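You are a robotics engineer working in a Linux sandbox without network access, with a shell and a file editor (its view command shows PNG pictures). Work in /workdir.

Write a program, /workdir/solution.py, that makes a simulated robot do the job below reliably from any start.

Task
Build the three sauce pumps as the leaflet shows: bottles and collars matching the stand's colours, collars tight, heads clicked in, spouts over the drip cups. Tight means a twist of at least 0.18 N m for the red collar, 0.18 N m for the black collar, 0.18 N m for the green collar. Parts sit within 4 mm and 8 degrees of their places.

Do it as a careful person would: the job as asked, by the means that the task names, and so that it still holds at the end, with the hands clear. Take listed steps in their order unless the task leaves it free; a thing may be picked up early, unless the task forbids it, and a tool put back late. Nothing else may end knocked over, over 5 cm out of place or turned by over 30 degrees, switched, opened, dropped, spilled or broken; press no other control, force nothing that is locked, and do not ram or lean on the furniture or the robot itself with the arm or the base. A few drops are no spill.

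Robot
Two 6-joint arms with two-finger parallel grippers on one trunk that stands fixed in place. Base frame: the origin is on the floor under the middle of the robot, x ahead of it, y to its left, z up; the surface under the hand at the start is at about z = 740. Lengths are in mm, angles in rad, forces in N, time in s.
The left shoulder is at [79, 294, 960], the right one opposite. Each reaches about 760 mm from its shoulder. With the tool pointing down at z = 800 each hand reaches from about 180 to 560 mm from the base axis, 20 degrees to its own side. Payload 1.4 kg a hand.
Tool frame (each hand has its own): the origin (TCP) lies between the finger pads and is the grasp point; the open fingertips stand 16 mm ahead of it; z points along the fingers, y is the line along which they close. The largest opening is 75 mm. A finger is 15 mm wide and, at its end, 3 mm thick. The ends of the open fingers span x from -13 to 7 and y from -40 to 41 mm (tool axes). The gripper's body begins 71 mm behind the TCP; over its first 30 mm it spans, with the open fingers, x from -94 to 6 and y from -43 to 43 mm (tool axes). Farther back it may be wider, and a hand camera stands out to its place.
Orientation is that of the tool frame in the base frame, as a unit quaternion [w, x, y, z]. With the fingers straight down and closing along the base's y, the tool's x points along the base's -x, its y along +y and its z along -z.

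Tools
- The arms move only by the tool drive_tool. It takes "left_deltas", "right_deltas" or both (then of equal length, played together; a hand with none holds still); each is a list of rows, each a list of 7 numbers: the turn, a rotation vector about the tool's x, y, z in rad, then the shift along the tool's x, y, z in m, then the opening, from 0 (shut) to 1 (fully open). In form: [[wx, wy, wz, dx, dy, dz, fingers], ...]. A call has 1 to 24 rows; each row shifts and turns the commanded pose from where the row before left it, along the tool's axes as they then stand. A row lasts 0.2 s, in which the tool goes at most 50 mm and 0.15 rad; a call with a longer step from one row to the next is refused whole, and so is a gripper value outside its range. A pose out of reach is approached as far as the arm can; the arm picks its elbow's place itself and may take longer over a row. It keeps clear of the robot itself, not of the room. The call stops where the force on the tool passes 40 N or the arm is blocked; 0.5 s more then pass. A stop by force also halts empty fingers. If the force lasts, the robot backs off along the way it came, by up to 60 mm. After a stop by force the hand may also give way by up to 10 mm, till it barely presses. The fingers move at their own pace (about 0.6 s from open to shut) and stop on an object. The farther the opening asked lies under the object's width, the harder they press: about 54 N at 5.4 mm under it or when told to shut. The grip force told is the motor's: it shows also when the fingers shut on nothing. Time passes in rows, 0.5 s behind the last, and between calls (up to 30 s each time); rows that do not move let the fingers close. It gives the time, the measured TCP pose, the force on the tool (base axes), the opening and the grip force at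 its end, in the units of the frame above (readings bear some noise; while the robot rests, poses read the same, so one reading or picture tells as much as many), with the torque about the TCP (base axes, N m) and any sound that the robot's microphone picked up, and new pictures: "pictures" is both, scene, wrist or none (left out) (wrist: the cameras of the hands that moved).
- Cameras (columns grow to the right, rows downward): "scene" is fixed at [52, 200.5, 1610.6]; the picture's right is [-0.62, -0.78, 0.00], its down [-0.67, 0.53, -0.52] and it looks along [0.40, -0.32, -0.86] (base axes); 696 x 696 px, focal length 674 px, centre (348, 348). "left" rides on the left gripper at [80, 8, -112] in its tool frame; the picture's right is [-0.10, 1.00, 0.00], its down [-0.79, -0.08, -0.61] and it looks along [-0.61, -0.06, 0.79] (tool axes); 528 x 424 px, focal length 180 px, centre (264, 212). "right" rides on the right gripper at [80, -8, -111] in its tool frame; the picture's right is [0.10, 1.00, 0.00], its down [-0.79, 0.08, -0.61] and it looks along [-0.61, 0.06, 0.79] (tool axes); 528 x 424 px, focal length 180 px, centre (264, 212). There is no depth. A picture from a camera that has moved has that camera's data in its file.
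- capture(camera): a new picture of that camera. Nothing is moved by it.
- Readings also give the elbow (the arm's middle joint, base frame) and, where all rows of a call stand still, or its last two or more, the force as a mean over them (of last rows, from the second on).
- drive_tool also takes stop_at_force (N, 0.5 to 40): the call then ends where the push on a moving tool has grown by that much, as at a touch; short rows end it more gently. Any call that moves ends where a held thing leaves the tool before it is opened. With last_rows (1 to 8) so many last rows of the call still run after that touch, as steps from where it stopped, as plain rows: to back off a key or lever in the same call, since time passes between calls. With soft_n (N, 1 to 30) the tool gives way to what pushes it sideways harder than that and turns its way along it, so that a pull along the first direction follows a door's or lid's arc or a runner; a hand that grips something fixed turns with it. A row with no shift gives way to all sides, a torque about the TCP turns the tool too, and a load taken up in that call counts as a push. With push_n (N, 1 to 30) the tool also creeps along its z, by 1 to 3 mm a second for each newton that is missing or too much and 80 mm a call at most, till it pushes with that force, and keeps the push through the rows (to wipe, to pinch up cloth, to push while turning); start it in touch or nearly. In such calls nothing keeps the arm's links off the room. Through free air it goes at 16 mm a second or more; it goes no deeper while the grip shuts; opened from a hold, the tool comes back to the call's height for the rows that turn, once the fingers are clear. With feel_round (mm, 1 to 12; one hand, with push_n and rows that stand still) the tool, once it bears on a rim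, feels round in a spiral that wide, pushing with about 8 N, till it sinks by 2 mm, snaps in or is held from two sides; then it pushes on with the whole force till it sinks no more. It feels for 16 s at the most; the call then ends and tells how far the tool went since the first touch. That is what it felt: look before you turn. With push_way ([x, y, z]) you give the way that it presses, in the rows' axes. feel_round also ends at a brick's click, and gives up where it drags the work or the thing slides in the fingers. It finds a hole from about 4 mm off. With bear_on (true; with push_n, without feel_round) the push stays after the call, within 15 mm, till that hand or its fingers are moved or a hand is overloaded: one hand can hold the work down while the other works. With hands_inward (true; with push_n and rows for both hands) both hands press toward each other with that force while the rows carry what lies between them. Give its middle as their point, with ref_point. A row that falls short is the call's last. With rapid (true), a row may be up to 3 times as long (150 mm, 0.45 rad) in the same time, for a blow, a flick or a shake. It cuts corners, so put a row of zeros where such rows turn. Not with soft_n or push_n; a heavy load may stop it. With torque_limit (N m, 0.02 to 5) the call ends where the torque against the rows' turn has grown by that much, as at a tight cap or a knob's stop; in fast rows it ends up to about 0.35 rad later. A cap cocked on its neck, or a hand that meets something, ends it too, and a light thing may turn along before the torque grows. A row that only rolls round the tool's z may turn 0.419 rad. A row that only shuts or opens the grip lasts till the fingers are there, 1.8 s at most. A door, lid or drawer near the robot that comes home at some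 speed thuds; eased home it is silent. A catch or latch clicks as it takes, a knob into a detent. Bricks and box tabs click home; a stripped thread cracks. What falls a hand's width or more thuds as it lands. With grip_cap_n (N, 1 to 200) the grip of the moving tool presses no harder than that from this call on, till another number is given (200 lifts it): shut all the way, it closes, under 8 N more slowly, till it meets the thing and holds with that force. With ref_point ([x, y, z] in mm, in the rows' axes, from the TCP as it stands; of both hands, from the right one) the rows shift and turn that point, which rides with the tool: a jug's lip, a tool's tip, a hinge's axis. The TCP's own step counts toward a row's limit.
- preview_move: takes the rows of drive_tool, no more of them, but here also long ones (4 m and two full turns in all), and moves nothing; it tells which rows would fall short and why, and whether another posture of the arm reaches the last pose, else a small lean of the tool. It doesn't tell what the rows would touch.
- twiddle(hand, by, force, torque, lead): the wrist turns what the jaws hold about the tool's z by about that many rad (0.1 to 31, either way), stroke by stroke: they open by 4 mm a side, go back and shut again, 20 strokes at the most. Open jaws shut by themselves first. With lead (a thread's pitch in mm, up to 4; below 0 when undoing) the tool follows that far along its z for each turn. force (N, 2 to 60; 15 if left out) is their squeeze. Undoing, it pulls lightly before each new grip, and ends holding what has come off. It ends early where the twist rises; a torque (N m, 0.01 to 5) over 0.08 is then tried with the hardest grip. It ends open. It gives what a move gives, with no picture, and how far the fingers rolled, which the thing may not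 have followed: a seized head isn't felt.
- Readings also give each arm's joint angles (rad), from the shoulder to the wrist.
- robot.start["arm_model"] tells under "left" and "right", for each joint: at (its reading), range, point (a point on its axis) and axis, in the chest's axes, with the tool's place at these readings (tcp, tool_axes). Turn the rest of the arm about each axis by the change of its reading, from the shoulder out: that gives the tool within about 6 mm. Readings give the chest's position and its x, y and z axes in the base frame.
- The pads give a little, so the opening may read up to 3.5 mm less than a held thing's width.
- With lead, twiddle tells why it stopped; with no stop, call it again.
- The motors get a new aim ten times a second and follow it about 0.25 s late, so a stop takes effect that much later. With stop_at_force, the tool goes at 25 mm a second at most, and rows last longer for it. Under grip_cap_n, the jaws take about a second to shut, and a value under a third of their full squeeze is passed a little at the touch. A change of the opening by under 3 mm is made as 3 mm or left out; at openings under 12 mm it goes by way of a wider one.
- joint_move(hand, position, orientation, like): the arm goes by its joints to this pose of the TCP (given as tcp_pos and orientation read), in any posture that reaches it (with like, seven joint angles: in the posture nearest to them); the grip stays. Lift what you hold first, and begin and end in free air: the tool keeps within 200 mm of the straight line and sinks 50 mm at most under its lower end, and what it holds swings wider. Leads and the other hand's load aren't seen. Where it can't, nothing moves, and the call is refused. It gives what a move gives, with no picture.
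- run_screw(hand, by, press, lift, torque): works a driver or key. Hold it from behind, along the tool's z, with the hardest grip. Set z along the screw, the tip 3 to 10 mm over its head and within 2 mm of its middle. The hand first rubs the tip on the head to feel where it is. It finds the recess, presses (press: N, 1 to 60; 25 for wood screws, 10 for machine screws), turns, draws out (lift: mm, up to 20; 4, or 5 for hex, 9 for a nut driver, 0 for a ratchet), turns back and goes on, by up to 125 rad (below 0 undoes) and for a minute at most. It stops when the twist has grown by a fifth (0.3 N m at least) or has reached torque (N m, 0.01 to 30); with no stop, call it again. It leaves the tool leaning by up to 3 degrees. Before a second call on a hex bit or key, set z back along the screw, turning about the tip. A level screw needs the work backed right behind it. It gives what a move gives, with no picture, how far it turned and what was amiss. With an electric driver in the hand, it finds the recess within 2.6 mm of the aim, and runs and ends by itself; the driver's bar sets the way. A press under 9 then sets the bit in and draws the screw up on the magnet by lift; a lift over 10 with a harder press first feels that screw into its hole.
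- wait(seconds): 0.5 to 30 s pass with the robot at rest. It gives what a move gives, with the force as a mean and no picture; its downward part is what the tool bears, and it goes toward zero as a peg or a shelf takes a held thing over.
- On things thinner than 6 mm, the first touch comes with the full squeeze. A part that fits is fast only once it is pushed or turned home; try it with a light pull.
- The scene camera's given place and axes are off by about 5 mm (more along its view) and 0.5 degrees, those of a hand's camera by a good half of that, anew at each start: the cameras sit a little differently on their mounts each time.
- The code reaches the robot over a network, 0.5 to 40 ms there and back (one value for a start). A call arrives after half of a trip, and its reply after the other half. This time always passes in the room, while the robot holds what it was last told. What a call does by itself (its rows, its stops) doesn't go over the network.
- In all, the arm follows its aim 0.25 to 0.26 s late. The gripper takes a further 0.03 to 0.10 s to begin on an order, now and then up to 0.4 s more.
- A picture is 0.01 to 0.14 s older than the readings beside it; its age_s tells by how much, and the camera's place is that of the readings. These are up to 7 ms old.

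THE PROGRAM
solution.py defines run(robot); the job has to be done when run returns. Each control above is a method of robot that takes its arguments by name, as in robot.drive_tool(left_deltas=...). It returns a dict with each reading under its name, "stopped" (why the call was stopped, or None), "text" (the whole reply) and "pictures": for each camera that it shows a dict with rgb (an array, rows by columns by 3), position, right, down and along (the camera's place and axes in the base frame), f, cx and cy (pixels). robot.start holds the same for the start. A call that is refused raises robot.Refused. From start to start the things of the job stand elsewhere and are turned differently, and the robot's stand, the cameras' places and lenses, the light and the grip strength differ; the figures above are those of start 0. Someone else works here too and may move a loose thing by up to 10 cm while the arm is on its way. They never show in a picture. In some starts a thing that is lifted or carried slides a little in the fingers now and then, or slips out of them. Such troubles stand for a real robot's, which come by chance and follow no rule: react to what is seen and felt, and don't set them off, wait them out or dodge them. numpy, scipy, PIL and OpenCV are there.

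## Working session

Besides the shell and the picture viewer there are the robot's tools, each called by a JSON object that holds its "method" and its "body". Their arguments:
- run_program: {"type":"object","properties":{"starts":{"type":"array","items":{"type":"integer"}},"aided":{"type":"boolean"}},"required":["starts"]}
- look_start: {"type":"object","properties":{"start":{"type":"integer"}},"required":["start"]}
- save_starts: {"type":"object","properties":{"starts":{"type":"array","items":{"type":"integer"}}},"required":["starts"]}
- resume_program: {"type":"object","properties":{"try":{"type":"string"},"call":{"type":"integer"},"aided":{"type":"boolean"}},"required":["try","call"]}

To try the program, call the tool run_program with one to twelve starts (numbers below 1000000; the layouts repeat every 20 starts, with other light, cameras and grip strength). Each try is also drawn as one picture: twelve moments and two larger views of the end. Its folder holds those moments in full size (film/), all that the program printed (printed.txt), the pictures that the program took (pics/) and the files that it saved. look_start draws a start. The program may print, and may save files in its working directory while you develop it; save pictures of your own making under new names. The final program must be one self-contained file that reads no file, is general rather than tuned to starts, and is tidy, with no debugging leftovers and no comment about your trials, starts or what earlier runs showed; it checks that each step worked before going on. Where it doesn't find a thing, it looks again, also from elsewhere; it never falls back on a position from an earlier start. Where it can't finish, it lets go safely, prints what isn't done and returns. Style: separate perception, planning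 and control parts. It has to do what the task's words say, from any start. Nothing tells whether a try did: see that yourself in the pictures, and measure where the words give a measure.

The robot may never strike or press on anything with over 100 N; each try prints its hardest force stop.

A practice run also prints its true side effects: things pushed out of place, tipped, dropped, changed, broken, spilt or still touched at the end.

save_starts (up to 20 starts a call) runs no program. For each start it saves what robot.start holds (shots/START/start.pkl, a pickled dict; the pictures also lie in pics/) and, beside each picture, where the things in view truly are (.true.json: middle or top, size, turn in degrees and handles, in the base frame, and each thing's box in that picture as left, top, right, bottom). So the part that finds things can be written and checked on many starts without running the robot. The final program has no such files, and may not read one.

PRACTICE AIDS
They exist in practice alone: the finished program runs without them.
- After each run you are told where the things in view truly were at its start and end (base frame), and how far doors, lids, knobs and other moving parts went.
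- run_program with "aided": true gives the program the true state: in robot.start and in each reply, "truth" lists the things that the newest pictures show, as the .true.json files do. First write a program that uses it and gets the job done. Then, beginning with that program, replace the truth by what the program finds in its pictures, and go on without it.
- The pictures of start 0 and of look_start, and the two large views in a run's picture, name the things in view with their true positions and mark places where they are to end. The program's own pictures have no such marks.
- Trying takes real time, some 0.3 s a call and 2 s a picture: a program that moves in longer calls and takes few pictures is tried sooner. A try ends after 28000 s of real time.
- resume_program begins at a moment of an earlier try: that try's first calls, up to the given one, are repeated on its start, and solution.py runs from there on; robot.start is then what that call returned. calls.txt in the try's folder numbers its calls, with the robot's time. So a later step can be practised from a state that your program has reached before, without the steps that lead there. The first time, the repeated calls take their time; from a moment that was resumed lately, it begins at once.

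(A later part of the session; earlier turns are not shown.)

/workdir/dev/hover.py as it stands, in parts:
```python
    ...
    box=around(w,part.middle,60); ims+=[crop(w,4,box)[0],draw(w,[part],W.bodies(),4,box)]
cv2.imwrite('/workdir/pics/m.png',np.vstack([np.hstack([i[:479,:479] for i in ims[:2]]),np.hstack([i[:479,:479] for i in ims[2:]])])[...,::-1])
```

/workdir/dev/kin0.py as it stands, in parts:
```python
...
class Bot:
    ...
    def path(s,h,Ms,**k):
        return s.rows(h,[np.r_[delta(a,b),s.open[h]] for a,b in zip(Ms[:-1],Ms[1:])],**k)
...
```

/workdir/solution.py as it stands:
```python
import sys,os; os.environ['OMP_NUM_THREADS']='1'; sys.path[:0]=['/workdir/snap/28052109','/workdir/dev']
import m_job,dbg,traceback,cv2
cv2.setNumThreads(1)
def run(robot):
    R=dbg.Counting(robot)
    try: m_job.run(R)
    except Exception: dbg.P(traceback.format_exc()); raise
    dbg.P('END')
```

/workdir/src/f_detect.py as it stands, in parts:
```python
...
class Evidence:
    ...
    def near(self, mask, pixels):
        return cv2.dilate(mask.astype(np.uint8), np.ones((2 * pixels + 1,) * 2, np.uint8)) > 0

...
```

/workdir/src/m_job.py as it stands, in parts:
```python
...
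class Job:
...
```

```bash
cd /workdir && dev/e <<'E'
sub('d_vision','''(205, 203, 192), (0, 0, 0)]) @ OPPONENTS.T
''','''(205, 203, 192), (0, 0, 0)]) @ OPPONENTS.T
# How far from its expected place a fit accepts an edge, round by round, in pixels.
FINE, MEDIUM, COARSE = (2.5, 1.2, 0.7, 0.6), (3, 1.5, 1, 0.7), (6, 3, 1.5, 1, 0.7)
''')
E
python dev/mk.py final && python dev/unused.py solution.py && awk 'length>120' solution.py | wc -l && python -c "import solution" && grep -n "dbg\|P(\|snap(" solution.py | head; cp solution.py snap/final_052.py
```

```text
twice []
0
```

{"method": "run_program", "body": {"starts": [220,221,222,223,224,225,226,227,228,229,230,231]}}

```text
start 220: the program ran to its end; ended at 1345 s after 1129 calls; force stops 0; side effects: none; picture: runs/052_start220/film.png
truly, at the start (base frame, mm): red bottle middle [504.0, 114.0, 802.0], turned 72.0 degrees; pump tube middle [582.0, -368.0, 765.0], turned 12.0 degrees; spring middle [673.0, -444.0, 758.0], turned 175.0 degrees; drip cup middle [319.0, -198.0, 756.0], turned 167.0 degrees; black bottle middle [608.0, 36.0, 802.0], turned 72.0 degrees; pump tube middle [410.0, -357.0, 762.0], turned -51.0 degrees; spring middle [672.0, -324.0, 747.0], turned -90.0 degrees; drip cup middle [469.0, 10.0, 760.0], turned 177.0 degrees; green bottle middle [610.0, 115.0, 802.0], turned -90.0 degrees; pump tube middle [615.0, -500.0, 816.0], turned -90.0 degrees; spring middle [471.0, -542.0, 768.0], turned -133.0 degrees; drip cup middle [365.0, 26.0, 760.0], turned -90.0 degrees; red collar middle [359.0, 131.0, 758.0], turned -92.0 degrees; pump head middle [377.0, -428.0, 760.0], turned -178.0 degrees; black collar middle [301.0, -17.0, 748.0], turned 26.0 degrees; pump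 head middle [382.0, -271.0, 760.0], turned 85.0 degrees
truly, at the end (base frame, mm): red bottle middle [548.0, -110.0, 810.0], turned 0.0 degrees; pump tube middle [547.0, -272.0, 828.0], turned -10.0 degrees; spring middle [547.0, -272.0, 882.0], turned -118.0 degrees; drip cup middle [480.0, -271.0, 768.0], turned -39.0 degrees; black bottle middle [548.0, -191.0, 810.0], turned 0.0 degrees; pump tube middle [547.0, -110.0, 828.0], turned 48.0 degrees; spring middle [548.0, -192.0, 882.0], turned -126.0 degrees; drip cup middle [481.0, -111.0, 768.0], turned 164.0 degrees; green bottle middle [547.0, -272.0, 810.0], turned 180.0 degrees; pump tube middle [547.0, -191.0, 828.0], turned 7.0 degrees; spring middle [548.0, -110.0, 882.0], turned 129.0 degrees; drip cup middle [481.0, -191.0, 768.0], turned 97.0 degrees; red collar middle [548.0, -110.0, 858.0], turned -100.0 degrees; pump head middle [517.0, -271.0, 897.0], turned -91.0 degrees; black collar middle [548.0, -191.0, 858.0], turned 127.0 degrees; pump head middle [518.0, -191.0, 897.0], turned -90.0 degrees
All three pumps are built.

start 221: the program ran to its end; ended at 1325 s after 1033 calls; force stops 0; side effects: none; picture: runs/052_start221/film.png
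truly, at the start (base frame, mm): red bottle middle [535.0, 75.0, 802.0], turned 86.0 degrees; pump tube middle [370.0, -384.0, 762.0], turned -108.0 degrees; spring middle [342.0, -336.0, 768.0], turned 150.0 degrees; drip cup middle [324.0, 85.0, 758.0], turned 168.0 degrees; black bottle middle [600.0, -8.0, 802.0], turned -99.0 degrees; pump tube middle [573.0, -496.0, 762.0], turned -45.0 degrees; spring middle [343.0, -435.0, 768.0], turned 5.0 degrees; drip cup middle [491.0, -67.0, 760.0], turned -12.0 degrees; green bottle middle [624.0, 89.0, 802.0], turned 156.0 degrees; pump tube middle [642.0, -593.0, 762.0], turned -14.0 degrees; spring middle [521.0, -594.0, 768.0], turned -123.0 degrees; drip cup middle [321.0, -38.0, 757.0], turned -165.0 degrees; red collar middle [339.0, -211.0, 758.0], turned 50.0 degrees; pump head middle [421.0, -440.0, 773.0], turned -90.0 degrees; black collar middle [471.0, 8.0, 758.0], turned 105.0 degrees; pump head middle [421.0, -495.0, 773.0], turned -90.0 degrees
truly, at the end (base frame, mm): red bottle middle [546.0, -159.0, 810.0], turned 90.0 degrees; pump tube middle [546.0, -159.0, 828.0], turned 50.0 degrees; spring middle [546.0, -159.0, 882.0], turned -166.0 degrees; drip cup middle [479.0, -239.0, 768.0], turned -58.0 degrees; black bottle middle [546.0, -239.0, 810.0], turned -90.0 degrees; pump tube middle [546.0, -239.0, 828.0], turned 11.0 degrees; spring middle [546.0, -238.0, 882.0], turned -99.0 degrees; drip cup middle [480.0, -160.0, 768.0], turned -4.0 degrees; green bottle middle [545.0, -321.0, 810.0], turned 90.0 degrees; pump tube middle [545.0, -321.0, 828.0], turned -5.0 degrees; spring middle [546.0, -321.0, 882.0], turned -107.0 degrees; drip cup middle [479.0, -320.0, 768.0], turned 111.0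 degrees; red collar middle [546.0, -159.0, 858.0], turned 79.0 degrees; pump head middle [517.0, -239.0, 897.0], turned -89.0 degrees; black collar middle [546.0, -239.0, 858.0], turned 93.0 degrees; pump head middle [516.0, -321.0, 897.0], turned -89.0 degrees
All three pumps are built.

start 222: the program ran to its end; ended at 1569 s after 1269 calls; force stops 0; side effects: none; picture: runs/052_start222/film.png
truly, at the start (base frame, mm): red bottle middle [466.0, 60.0, 802.0], turned 14.0 degrees; pump tube middle [524.0, -357.0, 761.0], turned 112.0 degrees; spring middle [481.0, -297.0, 768.0], turned -173.0 degrees; drip cup middle [275.0, -116.0, 758.0], turned -102.0 degrees; black bottle middle [579.0, -11.0, 802.0], turned 94.0 degrees; pump tube middle [312.0, -391.0, 762.0], turned 28.0 degrees; spring middle [565.0, -246.0, 768.0], turned -33.0 degrees; drip cup middle [295.0, -22.0, 760.0], turned -147.0 degrees; green bottle middle [547.0, 108.0, 802.0], turned 175.0 degrees; pump tube middle [565.0, -450.0, 816.0], turned -90.0 degrees; spring middle [368.0, -535.0, 758.0], turned 135.0 degrees; drip cup middle [263.0, 63.0, 755.0], turned 157.0 degrees; red collar middle [380.0, 40.0, 758.0], turned -90.0 degrees; pump head middle [400.0, -330.0, 760.0], turned -96.0 degrees; black collar middle [317.0, 164.0, 758.0], turned 12.0 degrees; pump head middle [316.0, -237.0, 760.0], turned 91.0 degrees
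truly, at the end (base frame, mm): red bottle middle [495.0, -59.0, 810.0], turned 0.0 degrees; pump tube middle [496.0, -220.0, 828.0], turned 153.0 degrees; drip cup middle [429.0, -220.0, 768.0], turned 73.0 degrees; black bottle middle [496.0, -140.0, 810.0], turned 179.0 degrees; pump tube middle [495.0, -59.0, 828.0], turned 78.0 degrees; spring middle [497.0, -220.0, 882.0], turned 40.0 degrees; drip cup middle [429.0, -140.0, 768.0], turned 35.0 degrees; green bottle middle [496.0, -220.0, 810.0], turned 90.0 degrees; pump tube middle [495.0, -140.0, 828.0], turned -54.0 degrees; drip cup middle [429.0, -60.0, 768.0], turned 112.0 degrees; red collar middle [495.0, -59.0, 858.0], turned -159.0 degrees; pump head middle [466.0, -140.0, 897.0], turned -89.0 degrees; black collar middle [496.0, -140.0, 858.0], turned 149.0 degrees; pump head middle [467.0, -219.0, 897.0], turned -92.0 degrees; green collar middle [496.0, -220.0, 858.0], turned 148.0 degrees; pump head middle [466.0, -59.0, 897.0], turned -90.0 degrees
All three pumps are built.

start 223: the program ran to its end; ended at 1740 s after 1435 calls; force stops 0; side effects: none; picture: runs/052_start223/film.png
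truly, at the start (base frame, mm): red bottle middle [625.0, 155.0, 802.0], turned 170.0 degrees; pump tube middle [446.0, -323.0, 762.0], turned -45.0 degrees; spring middle [460.0, -86.0, 768.0], turned 123.0 degrees; drip cup middle [358.0, -3.0, 750.0], turned 156.0 degrees; black bottle middle [742.0, 306.0, 792.0], turned 162.0 degrees; pump tube middle [726.0, -140.0, 751.0], turned -167.0 degrees; spring middle [718.0, -286.0, 758.0], turned 101.0 degrees; drip cup middle [397.0, 79.0, 760.0], turned -151.0 degrees; green bottle middle [476.0, 309.0, 802.0], turned -175.0 degrees; pump tube middle [700.0, -349.0, 758.0], turned -147.0 degrees; spring middle [415.0, -408.0, 758.0], turned -30.0 degrees; drip cup middle [539.0, 123.0, 760.0], turned -171.0 degrees; red collar middle [366.0, 175.0, 754.0], turned 61.0 degrees; pump head middle [397.0, -146.0, 757.0], turned -124.0 degrees; black collar middle [581.0, 237.0, 758.0], turned 144.0 degrees; pump head middle [467.0, -241.0, 760.0], turned -121.0 degrees
truly, at the end (base frame, mm): red bottle middle [596.0, 39.0, 810.0], turned 177.0 degrees; pump tube middle [596.0, 39.0, 828.0], turned 103.0 degrees; spring middle [595.0, -122.0, 882.0], turned 100.0 degrees; drip cup middle [527.0, -119.0, 768.0], turned -85.0 degrees; black bottle middle [595.0, -41.0, 810.0], turned 179.0 degrees; pump tube middle [594.0, -40.0, 828.0], turned -39.0 degrees; spring middle [597.0, 38.0, 882.0], turned 122.0 degrees; drip cup middle [529.0, -39.0, 768.0], turned -77.0 degrees; green bottle middle [593.0, -121.0, 810.0], turned 89.0 degrees; pump tube middle [594.0, -122.0, 828.0], turned 137.0 degrees; spring middle [595.0, -40.0, 882.0], turned 105.0 degrees; drip cup middle [531.0, 41.0, 768.0], turned -179.0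 degrees; red collar middle [596.0, 39.0, 858.0], turned 141.0 degrees; pump head middle [567.0, 40.0, 897.0], turned -92.0 degrees; black collar middle [595.0, -41.0, 858.0], turned -47.0 degrees; pump head middle [565.0, -120.0, 897.0], turned -93.0 degrees
All three pumps are built.

start 224: the program ran to its end; ended at 1355 s after 1056 calls; force stops 0; side effects: none; picture: runs/052_start224/film.png
truly, at the start (base frame, mm): red bottle middle [478.0, 79.0, 802.0], turned -90.0 degrees; pump tube middle [641.0, -292.0, 752.0], turned -157.0 degrees; spring middle [498.0, -299.0, 768.0], turned 34.0 degrees; drip cup middle [259.0, -123.0, 750.0], turned 154.0 degrees; black bottle middle [562.0, 43.0, 802.0], turned -28.0 degrees; pump tube middle [520.0, -380.0, 762.0], turned 41.0 degrees; spring middle [363.0, -294.0, 768.0], turned -147.0 degrees; drip cup middle [273.0, 40.0, 757.0], turned -103.0 degrees; green bottle middle [673.0, 142.0, 767.0], turned 5.0 degrees; pump tube middle [443.0, -442.0, 762.0], turned 175.0 degrees; spring middle [350.0, -471.0, 768.0], turned 52.0 degrees; drip cup middle [500.0, 193.0, 760.0], turned -150.0 degrees; red collar middle [349.0, 16.0, 758.0], turned -89.0 degrees; pump head middle [302.0, -247.0, 760.0], turned 110.0 degrees; black collar middle [412.0, 191.0, 758.0], turned 174.0 degrees; pump head middle [332.0, -368.0, 760.0], turned -111.0 degrees
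truly, at the end (base frame, mm): red bottle middle [496.0, -61.0, 810.0], turned 0.0 degrees; pump tube middle [495.0, -220.0, 828.0], turned -107.0 degrees; spring middle [495.0, -220.0, 882.0], turned -101.0 degrees; drip cup middle [429.0, -140.0, 768.0], turned -70.0 degrees; black bottle middle [496.0, -140.0, 810.0], turned -90.0 degrees; pump tube middle [497.0, -140.0, 828.0], turned 44.0 degrees; spring middle [497.0, -140.0, 882.0], turned 54.0 degrees; drip cup middle [429.0, -220.0, 768.0], turned 13.0 degrees; green bottle middle [495.0, -220.0, 810.0], turned 90.0 degrees; pump tube middle [496.0, -60.0, 828.0], turned 148.0 degrees; spring middle [497.0, -60.0, 882.0], turned 114.0 degrees; drip cup middle [429.0, -60.0, 768.0], turned 0.0 degrees; red collar middle [496.0, -61.0, 858.0], turned -160.0 degrees; pump head middle [467.0, -60.0, 897.0], turned -89.0 degrees; black collar middle [496.0, -140.0, 858.0], turned -117.0 degrees; pump head middle [466.0, -220.0, 897.0], turned -90.0 degrees
All three pumps are built.

start 225: the program ran to its end; ended at 1176 s after 944 calls; force stops 0; side effects: none; picture: runs/052_start225/film.png
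truly, at the start (base frame, mm): red bottle middle [443.0, 9.0, 802.0], turned -75.0 degrees; pump tube middle [574.0, -320.0, 762.0], turned 28.0 degrees; spring middle [363.0, -357.0, 768.0], turned -47.0 degrees; drip cup middle [255.0, -173.0, 750.0], turned -115.0 degrees; black bottle middle [576.0, -58.0, 802.0], turned 159.0 degrees; pump tube middle [476.0, -464.0, 761.0], turned -29.0 degrees; spring middle [578.0, -270.0, 768.0], turned 110.0 degrees; drip cup middle [308.0, 79.0, 760.0], turned 65.0 degrees; green bottle middle [569.0, 91.0, 802.0], turned 21.0 degrees; pump tube middle [478.0, -540.0, 762.0], turned 99.0 degrees; spring middle [427.0, -584.0, 768.0], turned 82.0 degrees; drip cup middle [303.0, 2.0, 760.0], turned -2.0 degrees; red collar middle [424.0, -64.0, 758.0], turned -17.0 degrees; pump head middle [366.0, -422.0, 760.0], turned 32.0 degrees; black collar middle [331.0, -152.0, 758.0], turned 35.0 degrees; pump head middle [297.0, -514.0, 755.0], turned -133.0 degrees
truly, at the end (base frame, mm): red bottle middle [496.0, -159.0, 810.0], turned -90.0 degrees; pump tube middle [496.0, -160.0, 828.0], turned -2.0 degrees; spring middle [496.0, -160.0, 882.0], turned -36.0 degrees; drip cup middle [429.0, -320.0, 768.0], turned -74.0 degrees; black bottle middle [495.0, -239.0, 810.0], turned 90.0 degrees; pump tube middle [495.0, -240.0, 828.0], turned 144.0 degrees; spring middle [495.0, -321.0, 882.0], turned 4.0 degrees; drip cup middle [429.0, -160.0, 768.0], turned -138.0 degrees; green bottle middle [495.0, -320.0, 810.0], turned 0.0 degrees; pump tube middle [494.0, -320.0, 828.0], turned 147.0 degrees; spring middle [495.0, -240.0, 882.0], turned -36.0 degrees; drip cup middle [429.0, -240.0, 768.0], turned -83.0 degrees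; red collar middle [496.0, -159.0, 858.0], turned 165.0 degrees; pump head middle [466.0, -239.0, 897.0], turned -91.0 degrees; black collar middle [495.0, -239.0, 858.0], turned 78.0 degrees; pump head middle [467.0, -159.0, 897.0], turned -91.0 degrees
All three pumps are built.

start 226: the program ran to its end; ended at 1639 s after 1323 calls; force stops 0; side effects: none; picture: runs/052_start226/film.png
truly, at the start (base frame, mm): red bottle middle [523.0, 59.0, 802.0], turned 139.0 degrees; pump tube middle [529.0, -278.0, 761.0], turned 55.0 degrees; spring middle [441.0, -303.0, 768.0], turned 111.0 degrees; drip cup middle [634.0, -85.0, 760.0], turned -45.0 degrees; black bottle middle [610.0, 60.0, 802.0], turned -90.0 degrees; pump tube middle [556.0, -391.0, 762.0], turned 103.0 degrees; spring middle [681.0, -418.0, 758.0], turned 24.0 degrees; drip cup middle [354.0, 24.0, 760.0], turned 11.0 degrees; green bottle middle [723.0, 155.0, 767.0], turned 179.0 degrees; pump tube middle [596.0, -517.0, 755.0], turned 56.0 degrees; spring middle [417.0, -494.0, 768.0], turned -130.0 degrees; drip cup middle [339.0, -119.0, 760.0], turned -48.0 degrees; red collar middle [573.0, 205.0, 758.0], turned 97.0 degrees; pump head middle [638.0, -245.0, 760.0], turned -82.0 degrees; black collar middle [320.0, 139.0, 755.0], turned -116.0 degrees; pump head middle [338.0, -197.0, 754.0], turned 106.0 degrees
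truly, at the end (base frame, mm): red bottle middle [546.0, -60.0, 810.0], turned 90.0 degrees; pump tube middle [545.0, -221.0, 828.0], turned 104.0 degrees; spring middle [547.0, -141.0, 882.0], turned -39.0 degrees; drip cup middle [480.0, -60.0, 768.0], turned -82.0 degrees; black bottle middle [546.0, -141.0, 810.0], turned -91.0 degrees; pump tube middle [546.0, -141.0, 828.0], turned 81.0 degrees; drip cup middle [479.0, -140.0, 768.0], turned 23.0 degrees; green bottle middle [545.0, -221.0, 810.0], turned 89.0 degrees; pump tube middle [546.0, -60.0, 828.0], turned 82.0 degrees; spring middle [547.0, -59.0, 882.0], turned 133.0 degrees; drip cup middle [478.0, -220.0, 768.0], turned 179.0 degrees; red collar middle [546.0, -60.0, 858.0], turned -146.0 degrees; pump head middle [517.0, -58.0, 897.0], turned -93.0 degrees; black collar middle [546.0, -141.0, 858.0], turned -6.0 degrees; pump head middle [516.0, -220.0, 897.0], turned -92.0 degrees; green collar middle [545.0, -221.0, 858.0], turned 76.0 degrees
All three pumps are built.

start 227: the program ran to its end; ended at 1229 s after 996 calls; force stops 0; side effects: none; picture: runs/052_start227/film.png
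truly, at the start (base frame, mm): red bottle middle [481.0, -21.0, 802.0], turned -9.0 degrees; pump tube middle [549.0, -350.0, 815.0], turned 98.0 degrees; spring middle [611.0, -392.0, 758.0], turned 75.0 degrees; drip cup middle [333.0, -77.0, 760.0], turned -93.0 degrees; black bottle middle [565.0, 35.0, 802.0], turned 127.0 degrees; pump tube middle [276.0, -357.0, 755.0], turned 103.0 degrees; spring middle [558.0, -302.0, 768.0], turned 61.0 degrees; drip cup middle [263.0, -66.0, 755.0], turned 66.0 degrees; green bottle middle [508.0, 146.0, 802.0], turned -78.0 degrees; pump tube middle [517.0, -467.0, 762.0], turned 32.0 degrees; spring middle [362.0, -589.0, 758.0], turned 109.0 degrees; drip cup middle [376.0, 57.0, 760.0], turned 114.0 degrees; red collar middle [293.0, 15.0, 758.0], turned 42.0 degrees; pump head middle [326.0, -278.0, 760.0], turned -179.0 degrees; black collar middle [293.0, -165.0, 758.0], turned -112.0 degrees; pump head middle [375.0, -386.0, 760.0], turned -29.0 degrees
truly, at the end (base frame, mm): red bottle middle [497.0, -111.0, 810.0], turned -90.0 degrees; pump tube middle [497.0, -110.0, 828.0], turned 132.0 degrees; drip cup middle [430.0, -191.0, 768.0], turned -40.0 degrees; black bottle middle [496.0, -192.0, 810.0], turned 90.0 degrees; pump tube middle [496.0, -272.0, 828.0], turned -74.0 degrees; spring middle [497.0, -191.0, 882.0], turned 84.0 degrees; drip cup middle [430.0, -272.0, 768.0], turned -122.0 degrees; green bottle middle [496.0, -272.0, 810.0], turned -90.0 degrees; pump tube middle [496.0, -192.0, 828.0], turned 165.0 degrees; drip cup middle [430.0, -111.0, 768.0], turned 90.0 degrees; red collar middle [497.0, -111.0, 858.0], turned 0.0 degrees; pump head middle [467.0, -272.0, 897.0], turned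 -90.0 degrees; black collar middle [496.0, -192.0, 858.0], turned 128.0 degrees; pump head middle [467.0, -191.0, 897.0], turned -91.0 degrees; green collar middle [496.0, -272.0, 858.0], turned -104.0 degrees; pump head middle [468.0, -109.0, 897.0], turned -92.0 degrees
All three pumps are built.

start 228: the program ran to its end; ended at 1669 s after 1342 calls; force stops 0; side effects: none; picture: runs/052_start228/film.png
truly, at the start (base frame, mm): red bottle middle [498.0, 57.0, 802.0], turned -103.0 degrees; pump tube middle [654.0, -407.0, 755.0], turned 27.0 degrees; spring middle [668.0, -314.0, 753.0], turned 139.0 degrees; drip cup middle [365.0, -180.0, 760.0], turned -90.0 degrees; black bottle middle [601.0, -18.0, 802.0], turned 72.0 degrees; pump tube middle [664.0, -247.0, 752.0], turned -25.0 degrees; spring middle [405.0, -364.0, 768.0], turned 25.0 degrees; drip cup middle [390.0, -91.0, 760.0], turned -19.0 degrees; green bottle middle [683.0, 77.0, 792.0], turned 1.0 degrees; pump tube middle [615.0, -550.0, 816.0], turned -90.0 degrees; spring middle [551.0, -649.0, 758.0], turned 138.0 degrees; drip cup middle [325.0, -10.0, 758.0], turned -87.0 degrees; red collar middle [349.0, 55.0, 758.0], turned -10.0 degrees; pump head middle [384.0, -413.0, 760.0], turned -23.0 degrees; black collar middle [464.0, -73.0, 758.0], turned 18.0 degrees; pump head middle [392.0, -274.0, 760.0], turned 84.0 degrees
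truly, at the end (base frame, mm): red bottle middle [548.0, -161.0, 810.0], turned 179.0 degrees; pump tube middle [544.0, -321.0, 828.0], turned 80.0 degrees; spring middle [545.0, -322.0, 882.0], turned 116.0 degrees; drip cup middle [478.0, -320.0, 768.0], turned 129.0 degrees; black bottle middle [546.0, -241.0, 810.0], turned -1.0 degrees; pump tube middle [546.0, -242.0, 828.0], turned -156.0 degrees; spring middle [548.0, -161.0, 882.0], turned 27.0 degrees; drip cup middle [479.0, -240.0, 768.0], turned 161.0 degrees; green bottle middle [543.0, -321.0, 810.0], turned 89.0 degrees; pump tube middle [548.0, -161.0, 828.0], turned -45.0 degrees; spring middle [547.0, -242.0, 882.0], turned 164.0 degrees; drip cup middle [481.0, -161.0, 768.0], turned -58.0 degrees; red collar middle [548.0, -161.0, 858.0], turned -59.0 degrees; pump head middle [518.0, -160.0, 897.0], turned -93.0 degrees; black collar middle [546.0, -241.0, 858.0], turned -94.0 degrees; pump head middle [517.0, -240.0, 897.0], turned -93.0 degrees
All three pumps are built.

start 229: the program ran to its end; ended at 1386 s after 1065 calls; force stops 0; side effects: none; picture: runs/052_start229/film.png
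truly, at the start (base frame, mm): red bottle middle [309.0, 218.0, 802.0], turned -170.0 degrees; pump tube middle [607.0, -148.0, 755.0], turned 167.0 degrees; spring middle [494.0, -359.0, 768.0], turned -141.0 degrees; drip cup middle [581.0, -3.0, 760.0], turned -76.0 degrees; black bottle middle [468.0, 224.0, 802.0], turned -26.0 degrees; pump tube middle [513.0, -260.0, 765.0], turned 15.0 degrees; spring middle [289.0, -380.0, 768.0], turned 172.0 degrees; drip cup middle [519.0, 102.0, 760.0], turned -113.0 degrees; green bottle middle [554.0, 252.0, 802.0], turned 13.0 degrees; pump tube middle [601.0, -375.0, 755.0], turned 45.0 degrees; spring middle [493.0, -475.0, 758.0], turned -55.0 degrees; drip cup middle [323.0, -53.0, 760.0], turned -131.0 degrees; red collar middle [446.0, 120.0, 758.0], turned -152.0 degrees; pump head middle [341.0, -349.0, 760.0], turned 64.0 degrees; black collar middle [312.0, 137.0, 758.0], turned -36.0 degrees; pump head middle [312.0, -170.0, 759.0], turned -177.0 degrees
truly, at the end (base frame, mm): red bottle middle [495.0, -10.0, 810.0], turned -90.0 degrees; pump tube middle [496.0, -90.0, 828.0], turned -163.0 degrees; spring middle [495.0, -90.0, 882.0], turned -126.0 degrees; drip cup middle [429.0, -10.0, 768.0], turned -101.0 degrees; black bottle middle [496.0, -90.0, 810.0], turned -90.0 degrees; pump tube middle [496.0, -9.0, 828.0], turned 37.0 degrees; spring middle [497.0, -10.0, 882.0], turned 0.0 degrees; drip cup middle [429.0, -90.0, 768.0], turned -174.0 degrees; green bottle middle [496.0, -170.0, 810.0], turned -90.0 degrees; pump tube middle [496.0, -170.0, 828.0], turned 98.0 degrees; spring middle [496.0, -170.0, 882.0], turned -46.0 degrees; drip cup middle [430.0, -170.0, 768.0], turned 5.0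 degrees; red collar middle [495.0, -10.0, 858.0], turned -1.0 degrees; pump head middle [467.0, -9.0, 897.0], turned -90.0 degrees; black collar middle [496.0, -90.0, 858.0], turned 116.0 degrees; pump head middle [466.0, -89.0, 897.0], turned -92.0 degrees
All three pumps are built.

start 230: the program ran to its end; ended at 1248 s after 981 calls; force stops 0; side effects: none; picture: runs/052_start230/film.png
truly, at the start (base frame, mm): red bottle middle [465.0, 10.0, 802.0], turned -90.0 degrees; pump tube middle [422.0, -411.0, 761.0], turned -151.0 degrees; spring middle [446.0, -509.0, 768.0], turned 54.0 degrees; drip cup middle [265.0, -204.0, 755.0], turned 175.0 degrees; black bottle middle [566.0, -15.0, 802.0], turned -85.0 degrees; pump tube middle [609.0, -315.0, 758.0], turned 20.0 degrees; spring middle [364.0, -375.0, 768.0], turned -82.0 degrees; drip cup middle [582.0, -212.0, 760.0], turned 161.0 degrees; green bottle middle [638.0, 79.0, 792.0], turned -31.0 degrees; pump tube middle [600.0, -579.0, 758.0], turned -164.0 degrees; spring middle [506.0, -618.0, 758.0], turned 105.0 degrees; drip cup middle [272.0, -52.0, 757.0], turned -138.0 degrees; red collar middle [493.0, -55.0, 758.0], turned 180.0 degrees; pump head middle [313.0, -312.0, 760.0], turned -112.0 degrees; black collar middle [349.0, 106.0, 758.0], turned -90.0 degrees; pump head middle [339.0, -449.0, 760.0], turned -65.0 degrees
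truly, at the end (base frame, mm): red bottle middle [496.0, -160.0, 810.0], turned -90.0 degrees; pump tube middle [496.0, -160.0, 828.0], turned 29.0 degrees; drip cup middle [429.0, -320.0, 768.0], turned 6.0 degrees; black bottle middle [496.0, -241.0, 810.0], turned -90.0 degrees; pump tube middle [496.0, -240.0, 828.0], turned -31.0 degrees; spring middle [497.0, -160.0, 882.0], turned -110.0 degrees; drip cup middle [429.0, -160.0, 768.0], turned 153.0 degrees; green bottle middle [496.0, -320.0, 810.0], turned -91.0 degrees; pump tube middle [496.0, -320.0, 828.0], turned 134.0 degrees; drip cup middle [429.0, -240.0, 768.0], turned -46.0 degrees; red collar middle [496.0, -160.0, 858.0], turned -22.0 degrees; pump head middle [467.0, -320.0, 897.0], turned -90.0 degrees; black collar middle [496.0, -241.0, 858.0], turned -126.0 degrees; pump head middle [467.0, -240.0, 897.0], turned -91.0 degrees; green collar middle [496.0, -320.0, 858.0], turned 29.0 degrees; pump head middle [467.0, -159.0, 897.0], turned -91.0 degrees
All three pumps are built.

start 231: the program ran to its end; ended at 1411 s after 1082 calls; force stops 0; side effects: none; picture: runs/052_start231/film.png
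truly, at the start (base frame, mm): red bottle middle [460.0, 236.0, 802.0], turned -48.0 degrees; pump tube middle [578.0, -103.0, 761.0], turned 123.0 degrees; spring middle [468.0, -335.0, 768.0], turned -134.0 degrees; drip cup middle [283.0, 4.0, 760.0], turned 136.0 degrees; black bottle middle [559.0, 122.0, 802.0], turned 95.0 degrees; pump tube middle [512.0, -267.0, 762.0], turned 60.0 degrees; spring middle [591.0, -183.0, 768.0], turned -176.0 degrees; drip cup middle [288.0, 215.0, 760.0], turned -121.0 degrees; green bottle middle [641.0, 192.0, 792.0], turned -73.0 degrees; pump tube middle [599.0, -402.0, 755.0], turned 78.0 degrees; spring middle [322.0, -440.0, 768.0], turned 94.0 degrees; drip cup middle [345.0, 108.0, 760.0], turned 152.0 degrees; red collar middle [444.0, 151.0, 758.0], turned -147.0 degrees; pump head middle [292.0, -148.0, 758.0], turned 157.0 degrees; black collar middle [587.0, -38.0, 758.0], turned 116.0 degrees; pump head middle [315.0, -341.0, 759.0], turned -170.0 degrees
truly, at the end (base frame, mm): red bottle middle [495.0, -10.0, 810.0], turned -90.0 degrees; pump tube middle [495.0, -10.0, 828.0], turned 27.0 degrees; drip cup middle [429.0, -170.0, 768.0], turned -46.0 degrees; black bottle middle [496.0, -89.0, 810.0], turned 91.0 degrees; pump tube middle [495.0, -90.0, 828.0], turned 48.0 degrees; spring middle [497.0, -170.0, 882.0], turned 127.0 degrees; drip cup middle [429.0, -90.0, 768.0], turned 179.0 degrees; green bottle middle [496.0, -170.0, 810.0], turned -90.0 degrees; pump tube middle [496.0, -170.0, 828.0], turned 20.0 degrees; drip cup middle [429.0, -10.0, 768.0], turned 46.0 degrees; red collar middle [495.0, -10.0, 858.0], turned -125.0 degrees; pump head middle [467.0, -170.0, 897.0], turned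 -91.0 degrees; black collar middle [496.0, -89.0, 858.0], turned 152.0 degrees; pump head middle [466.0, -10.0, 897.0], turned -90.0 degrees; green collar middle [496.0, -170.0, 858.0], turned -59.0 degrees; pump head middle [466.0, -90.0, 897.0], turned -90.0 degrees
All three pumps are built.
```

View /workdir/runs/052_start228/film.png

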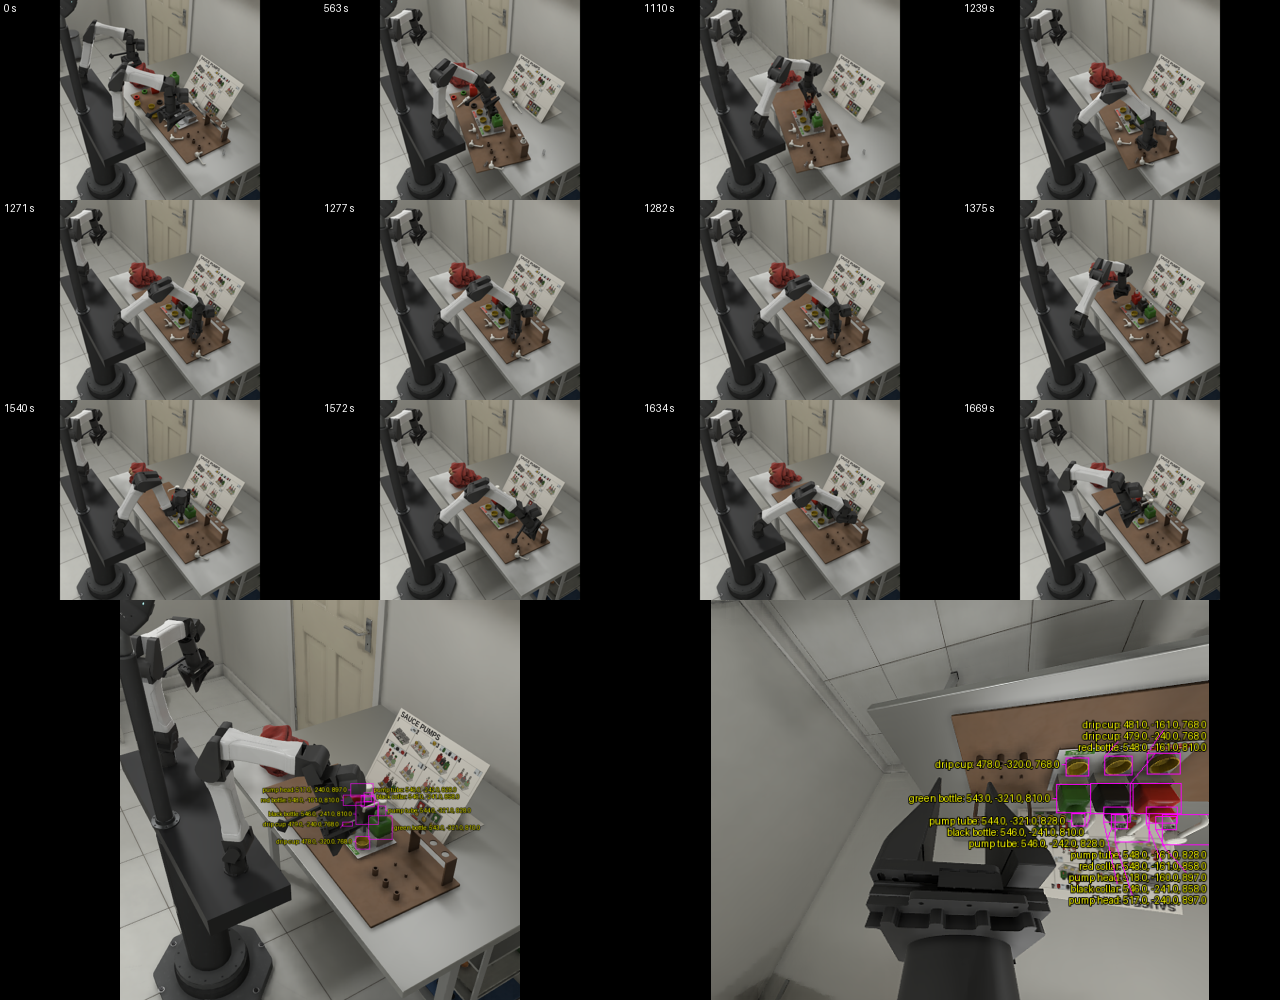

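```bash
cd /workdir; ls runs/052_start228 runs/052_start228/film | head -40; for r in runs/052_*; do echo $r $(cat $r/printed.txt | tail -3); done; df -h /workdir | tail -1; du -sh runs
```

```text
runs/052_start228:
calls.txt
film
film.png
pics
printed.txt
solution.py

runs/052_start228/film:
00_0s.png
01_563s.png
02_1110s.png
03_1239s.png
04_1271s.png
05_1277s.png
06_1282s.png
07_1375s.png
08_1540s.png
09_1572s.png
10_1634s.png
11_1669s.png
runs/052_start220 All three pumps are built.
runs/052_start221 All three pumps are built.
runs/052_start222 All three pumps are built.
runs/052_start223 All three pumps are built.
runs/052_start224 All three pumps are built.
runs/052_start225 All three pumps are built.
runs/052_start226 All three pumps are built.
runs/052_start227 All three pumps are built.
runs/052_start228 All three pumps are built.
runs/052_start229 All three pumps are built.
runs/052_start230 All three pumps are built.
runs/052_start231 All three pumps are built.
/dev/vda        252G   28G   54G  34% /
25G	runs
```

```bash
cd /workdir && ls runs/052_start228/pics | tail -8; cat runs/052_start228/pics/$(ls runs/052_start228/pics | grep json | tail -2 | head -1) | head -c 600; echo; cat > dev/ends.py <<'E'
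"""ends.py RUN: the last two hand pictures (audit) of each try, side by side"""
import sys,glob,cv2,numpy as np,os
rows=[]
for r in sorted(glob.glob(f'/workdir/runs/{sys.argv[1]}_*')):
    f=[p for p in sorted(glob.glob(r+'/pics/*'),key=lambda p:int(os.path.basename(p).split('_')[0])) if not p.endswith('json') and 'scene' not in p][-2:]
    best=None
    for p in f:
        im=cv2.imread(p); a=im.astype(int)
        m=((a[...,1]-a[...,2]>22)&(a[...,1]-a[...,0]>22))
        if best is None or m.sum()>best[0]: best=(m.sum(),im,m)
    _,im,m=best
    a=im.astype(int); y=(a[...,2]-a[...,0]>60)&(abs(a[...,2]-a[...,1])<40)
    n,l,s,c=cv2.connectedComponentsWithStats(m.astype(np.uint8)); g=c[1+s[1:,4].argmax()]
    ys,xs=np.nonzero(y); near=np.hypot(xs-g[0],ys-g[1])<170
    cx,cy=(0.6*np.array([xs[near].mean(),ys[near].mean()])+0.4*g) if near.any() else g
    t=cv2.getRectSubPix(im,(220,220),(float(cx),float(cy))); t=cv2.resize(t,(400,400),interpolation=cv2.INTER_CUBIC)
    cv2.putText(t,r.split('start')[1],(5,20),0,0.7,(255,0,255),2); rows.append(t)
while len(rows)%4: rows.append(0*rows[0])
cv2.imwrite('/workdir/pics/m.png',np.vstack([np.hstack(rows[k:k+4]) for k in range(0,len(rows),4)]))
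E
python dev/ends.py 052 && echo ok
```

```text
989_right.json
989_right.png
994_scene.json
994_scene.png
996_scene.json
996_scene.png
998_scene.json
998_scene.png
{"position": [-279.2, -1358.2, 1987.7], "right": [0.8575, -0.5145, 0.0], "down": [-0.3283, -0.5472, -0.7699], "along": [0.3961, 0.6602, -0.6382], "f": 956.1, "cx": 348.0, "cy": 348.0, "age_s": 0.082}
ok
```

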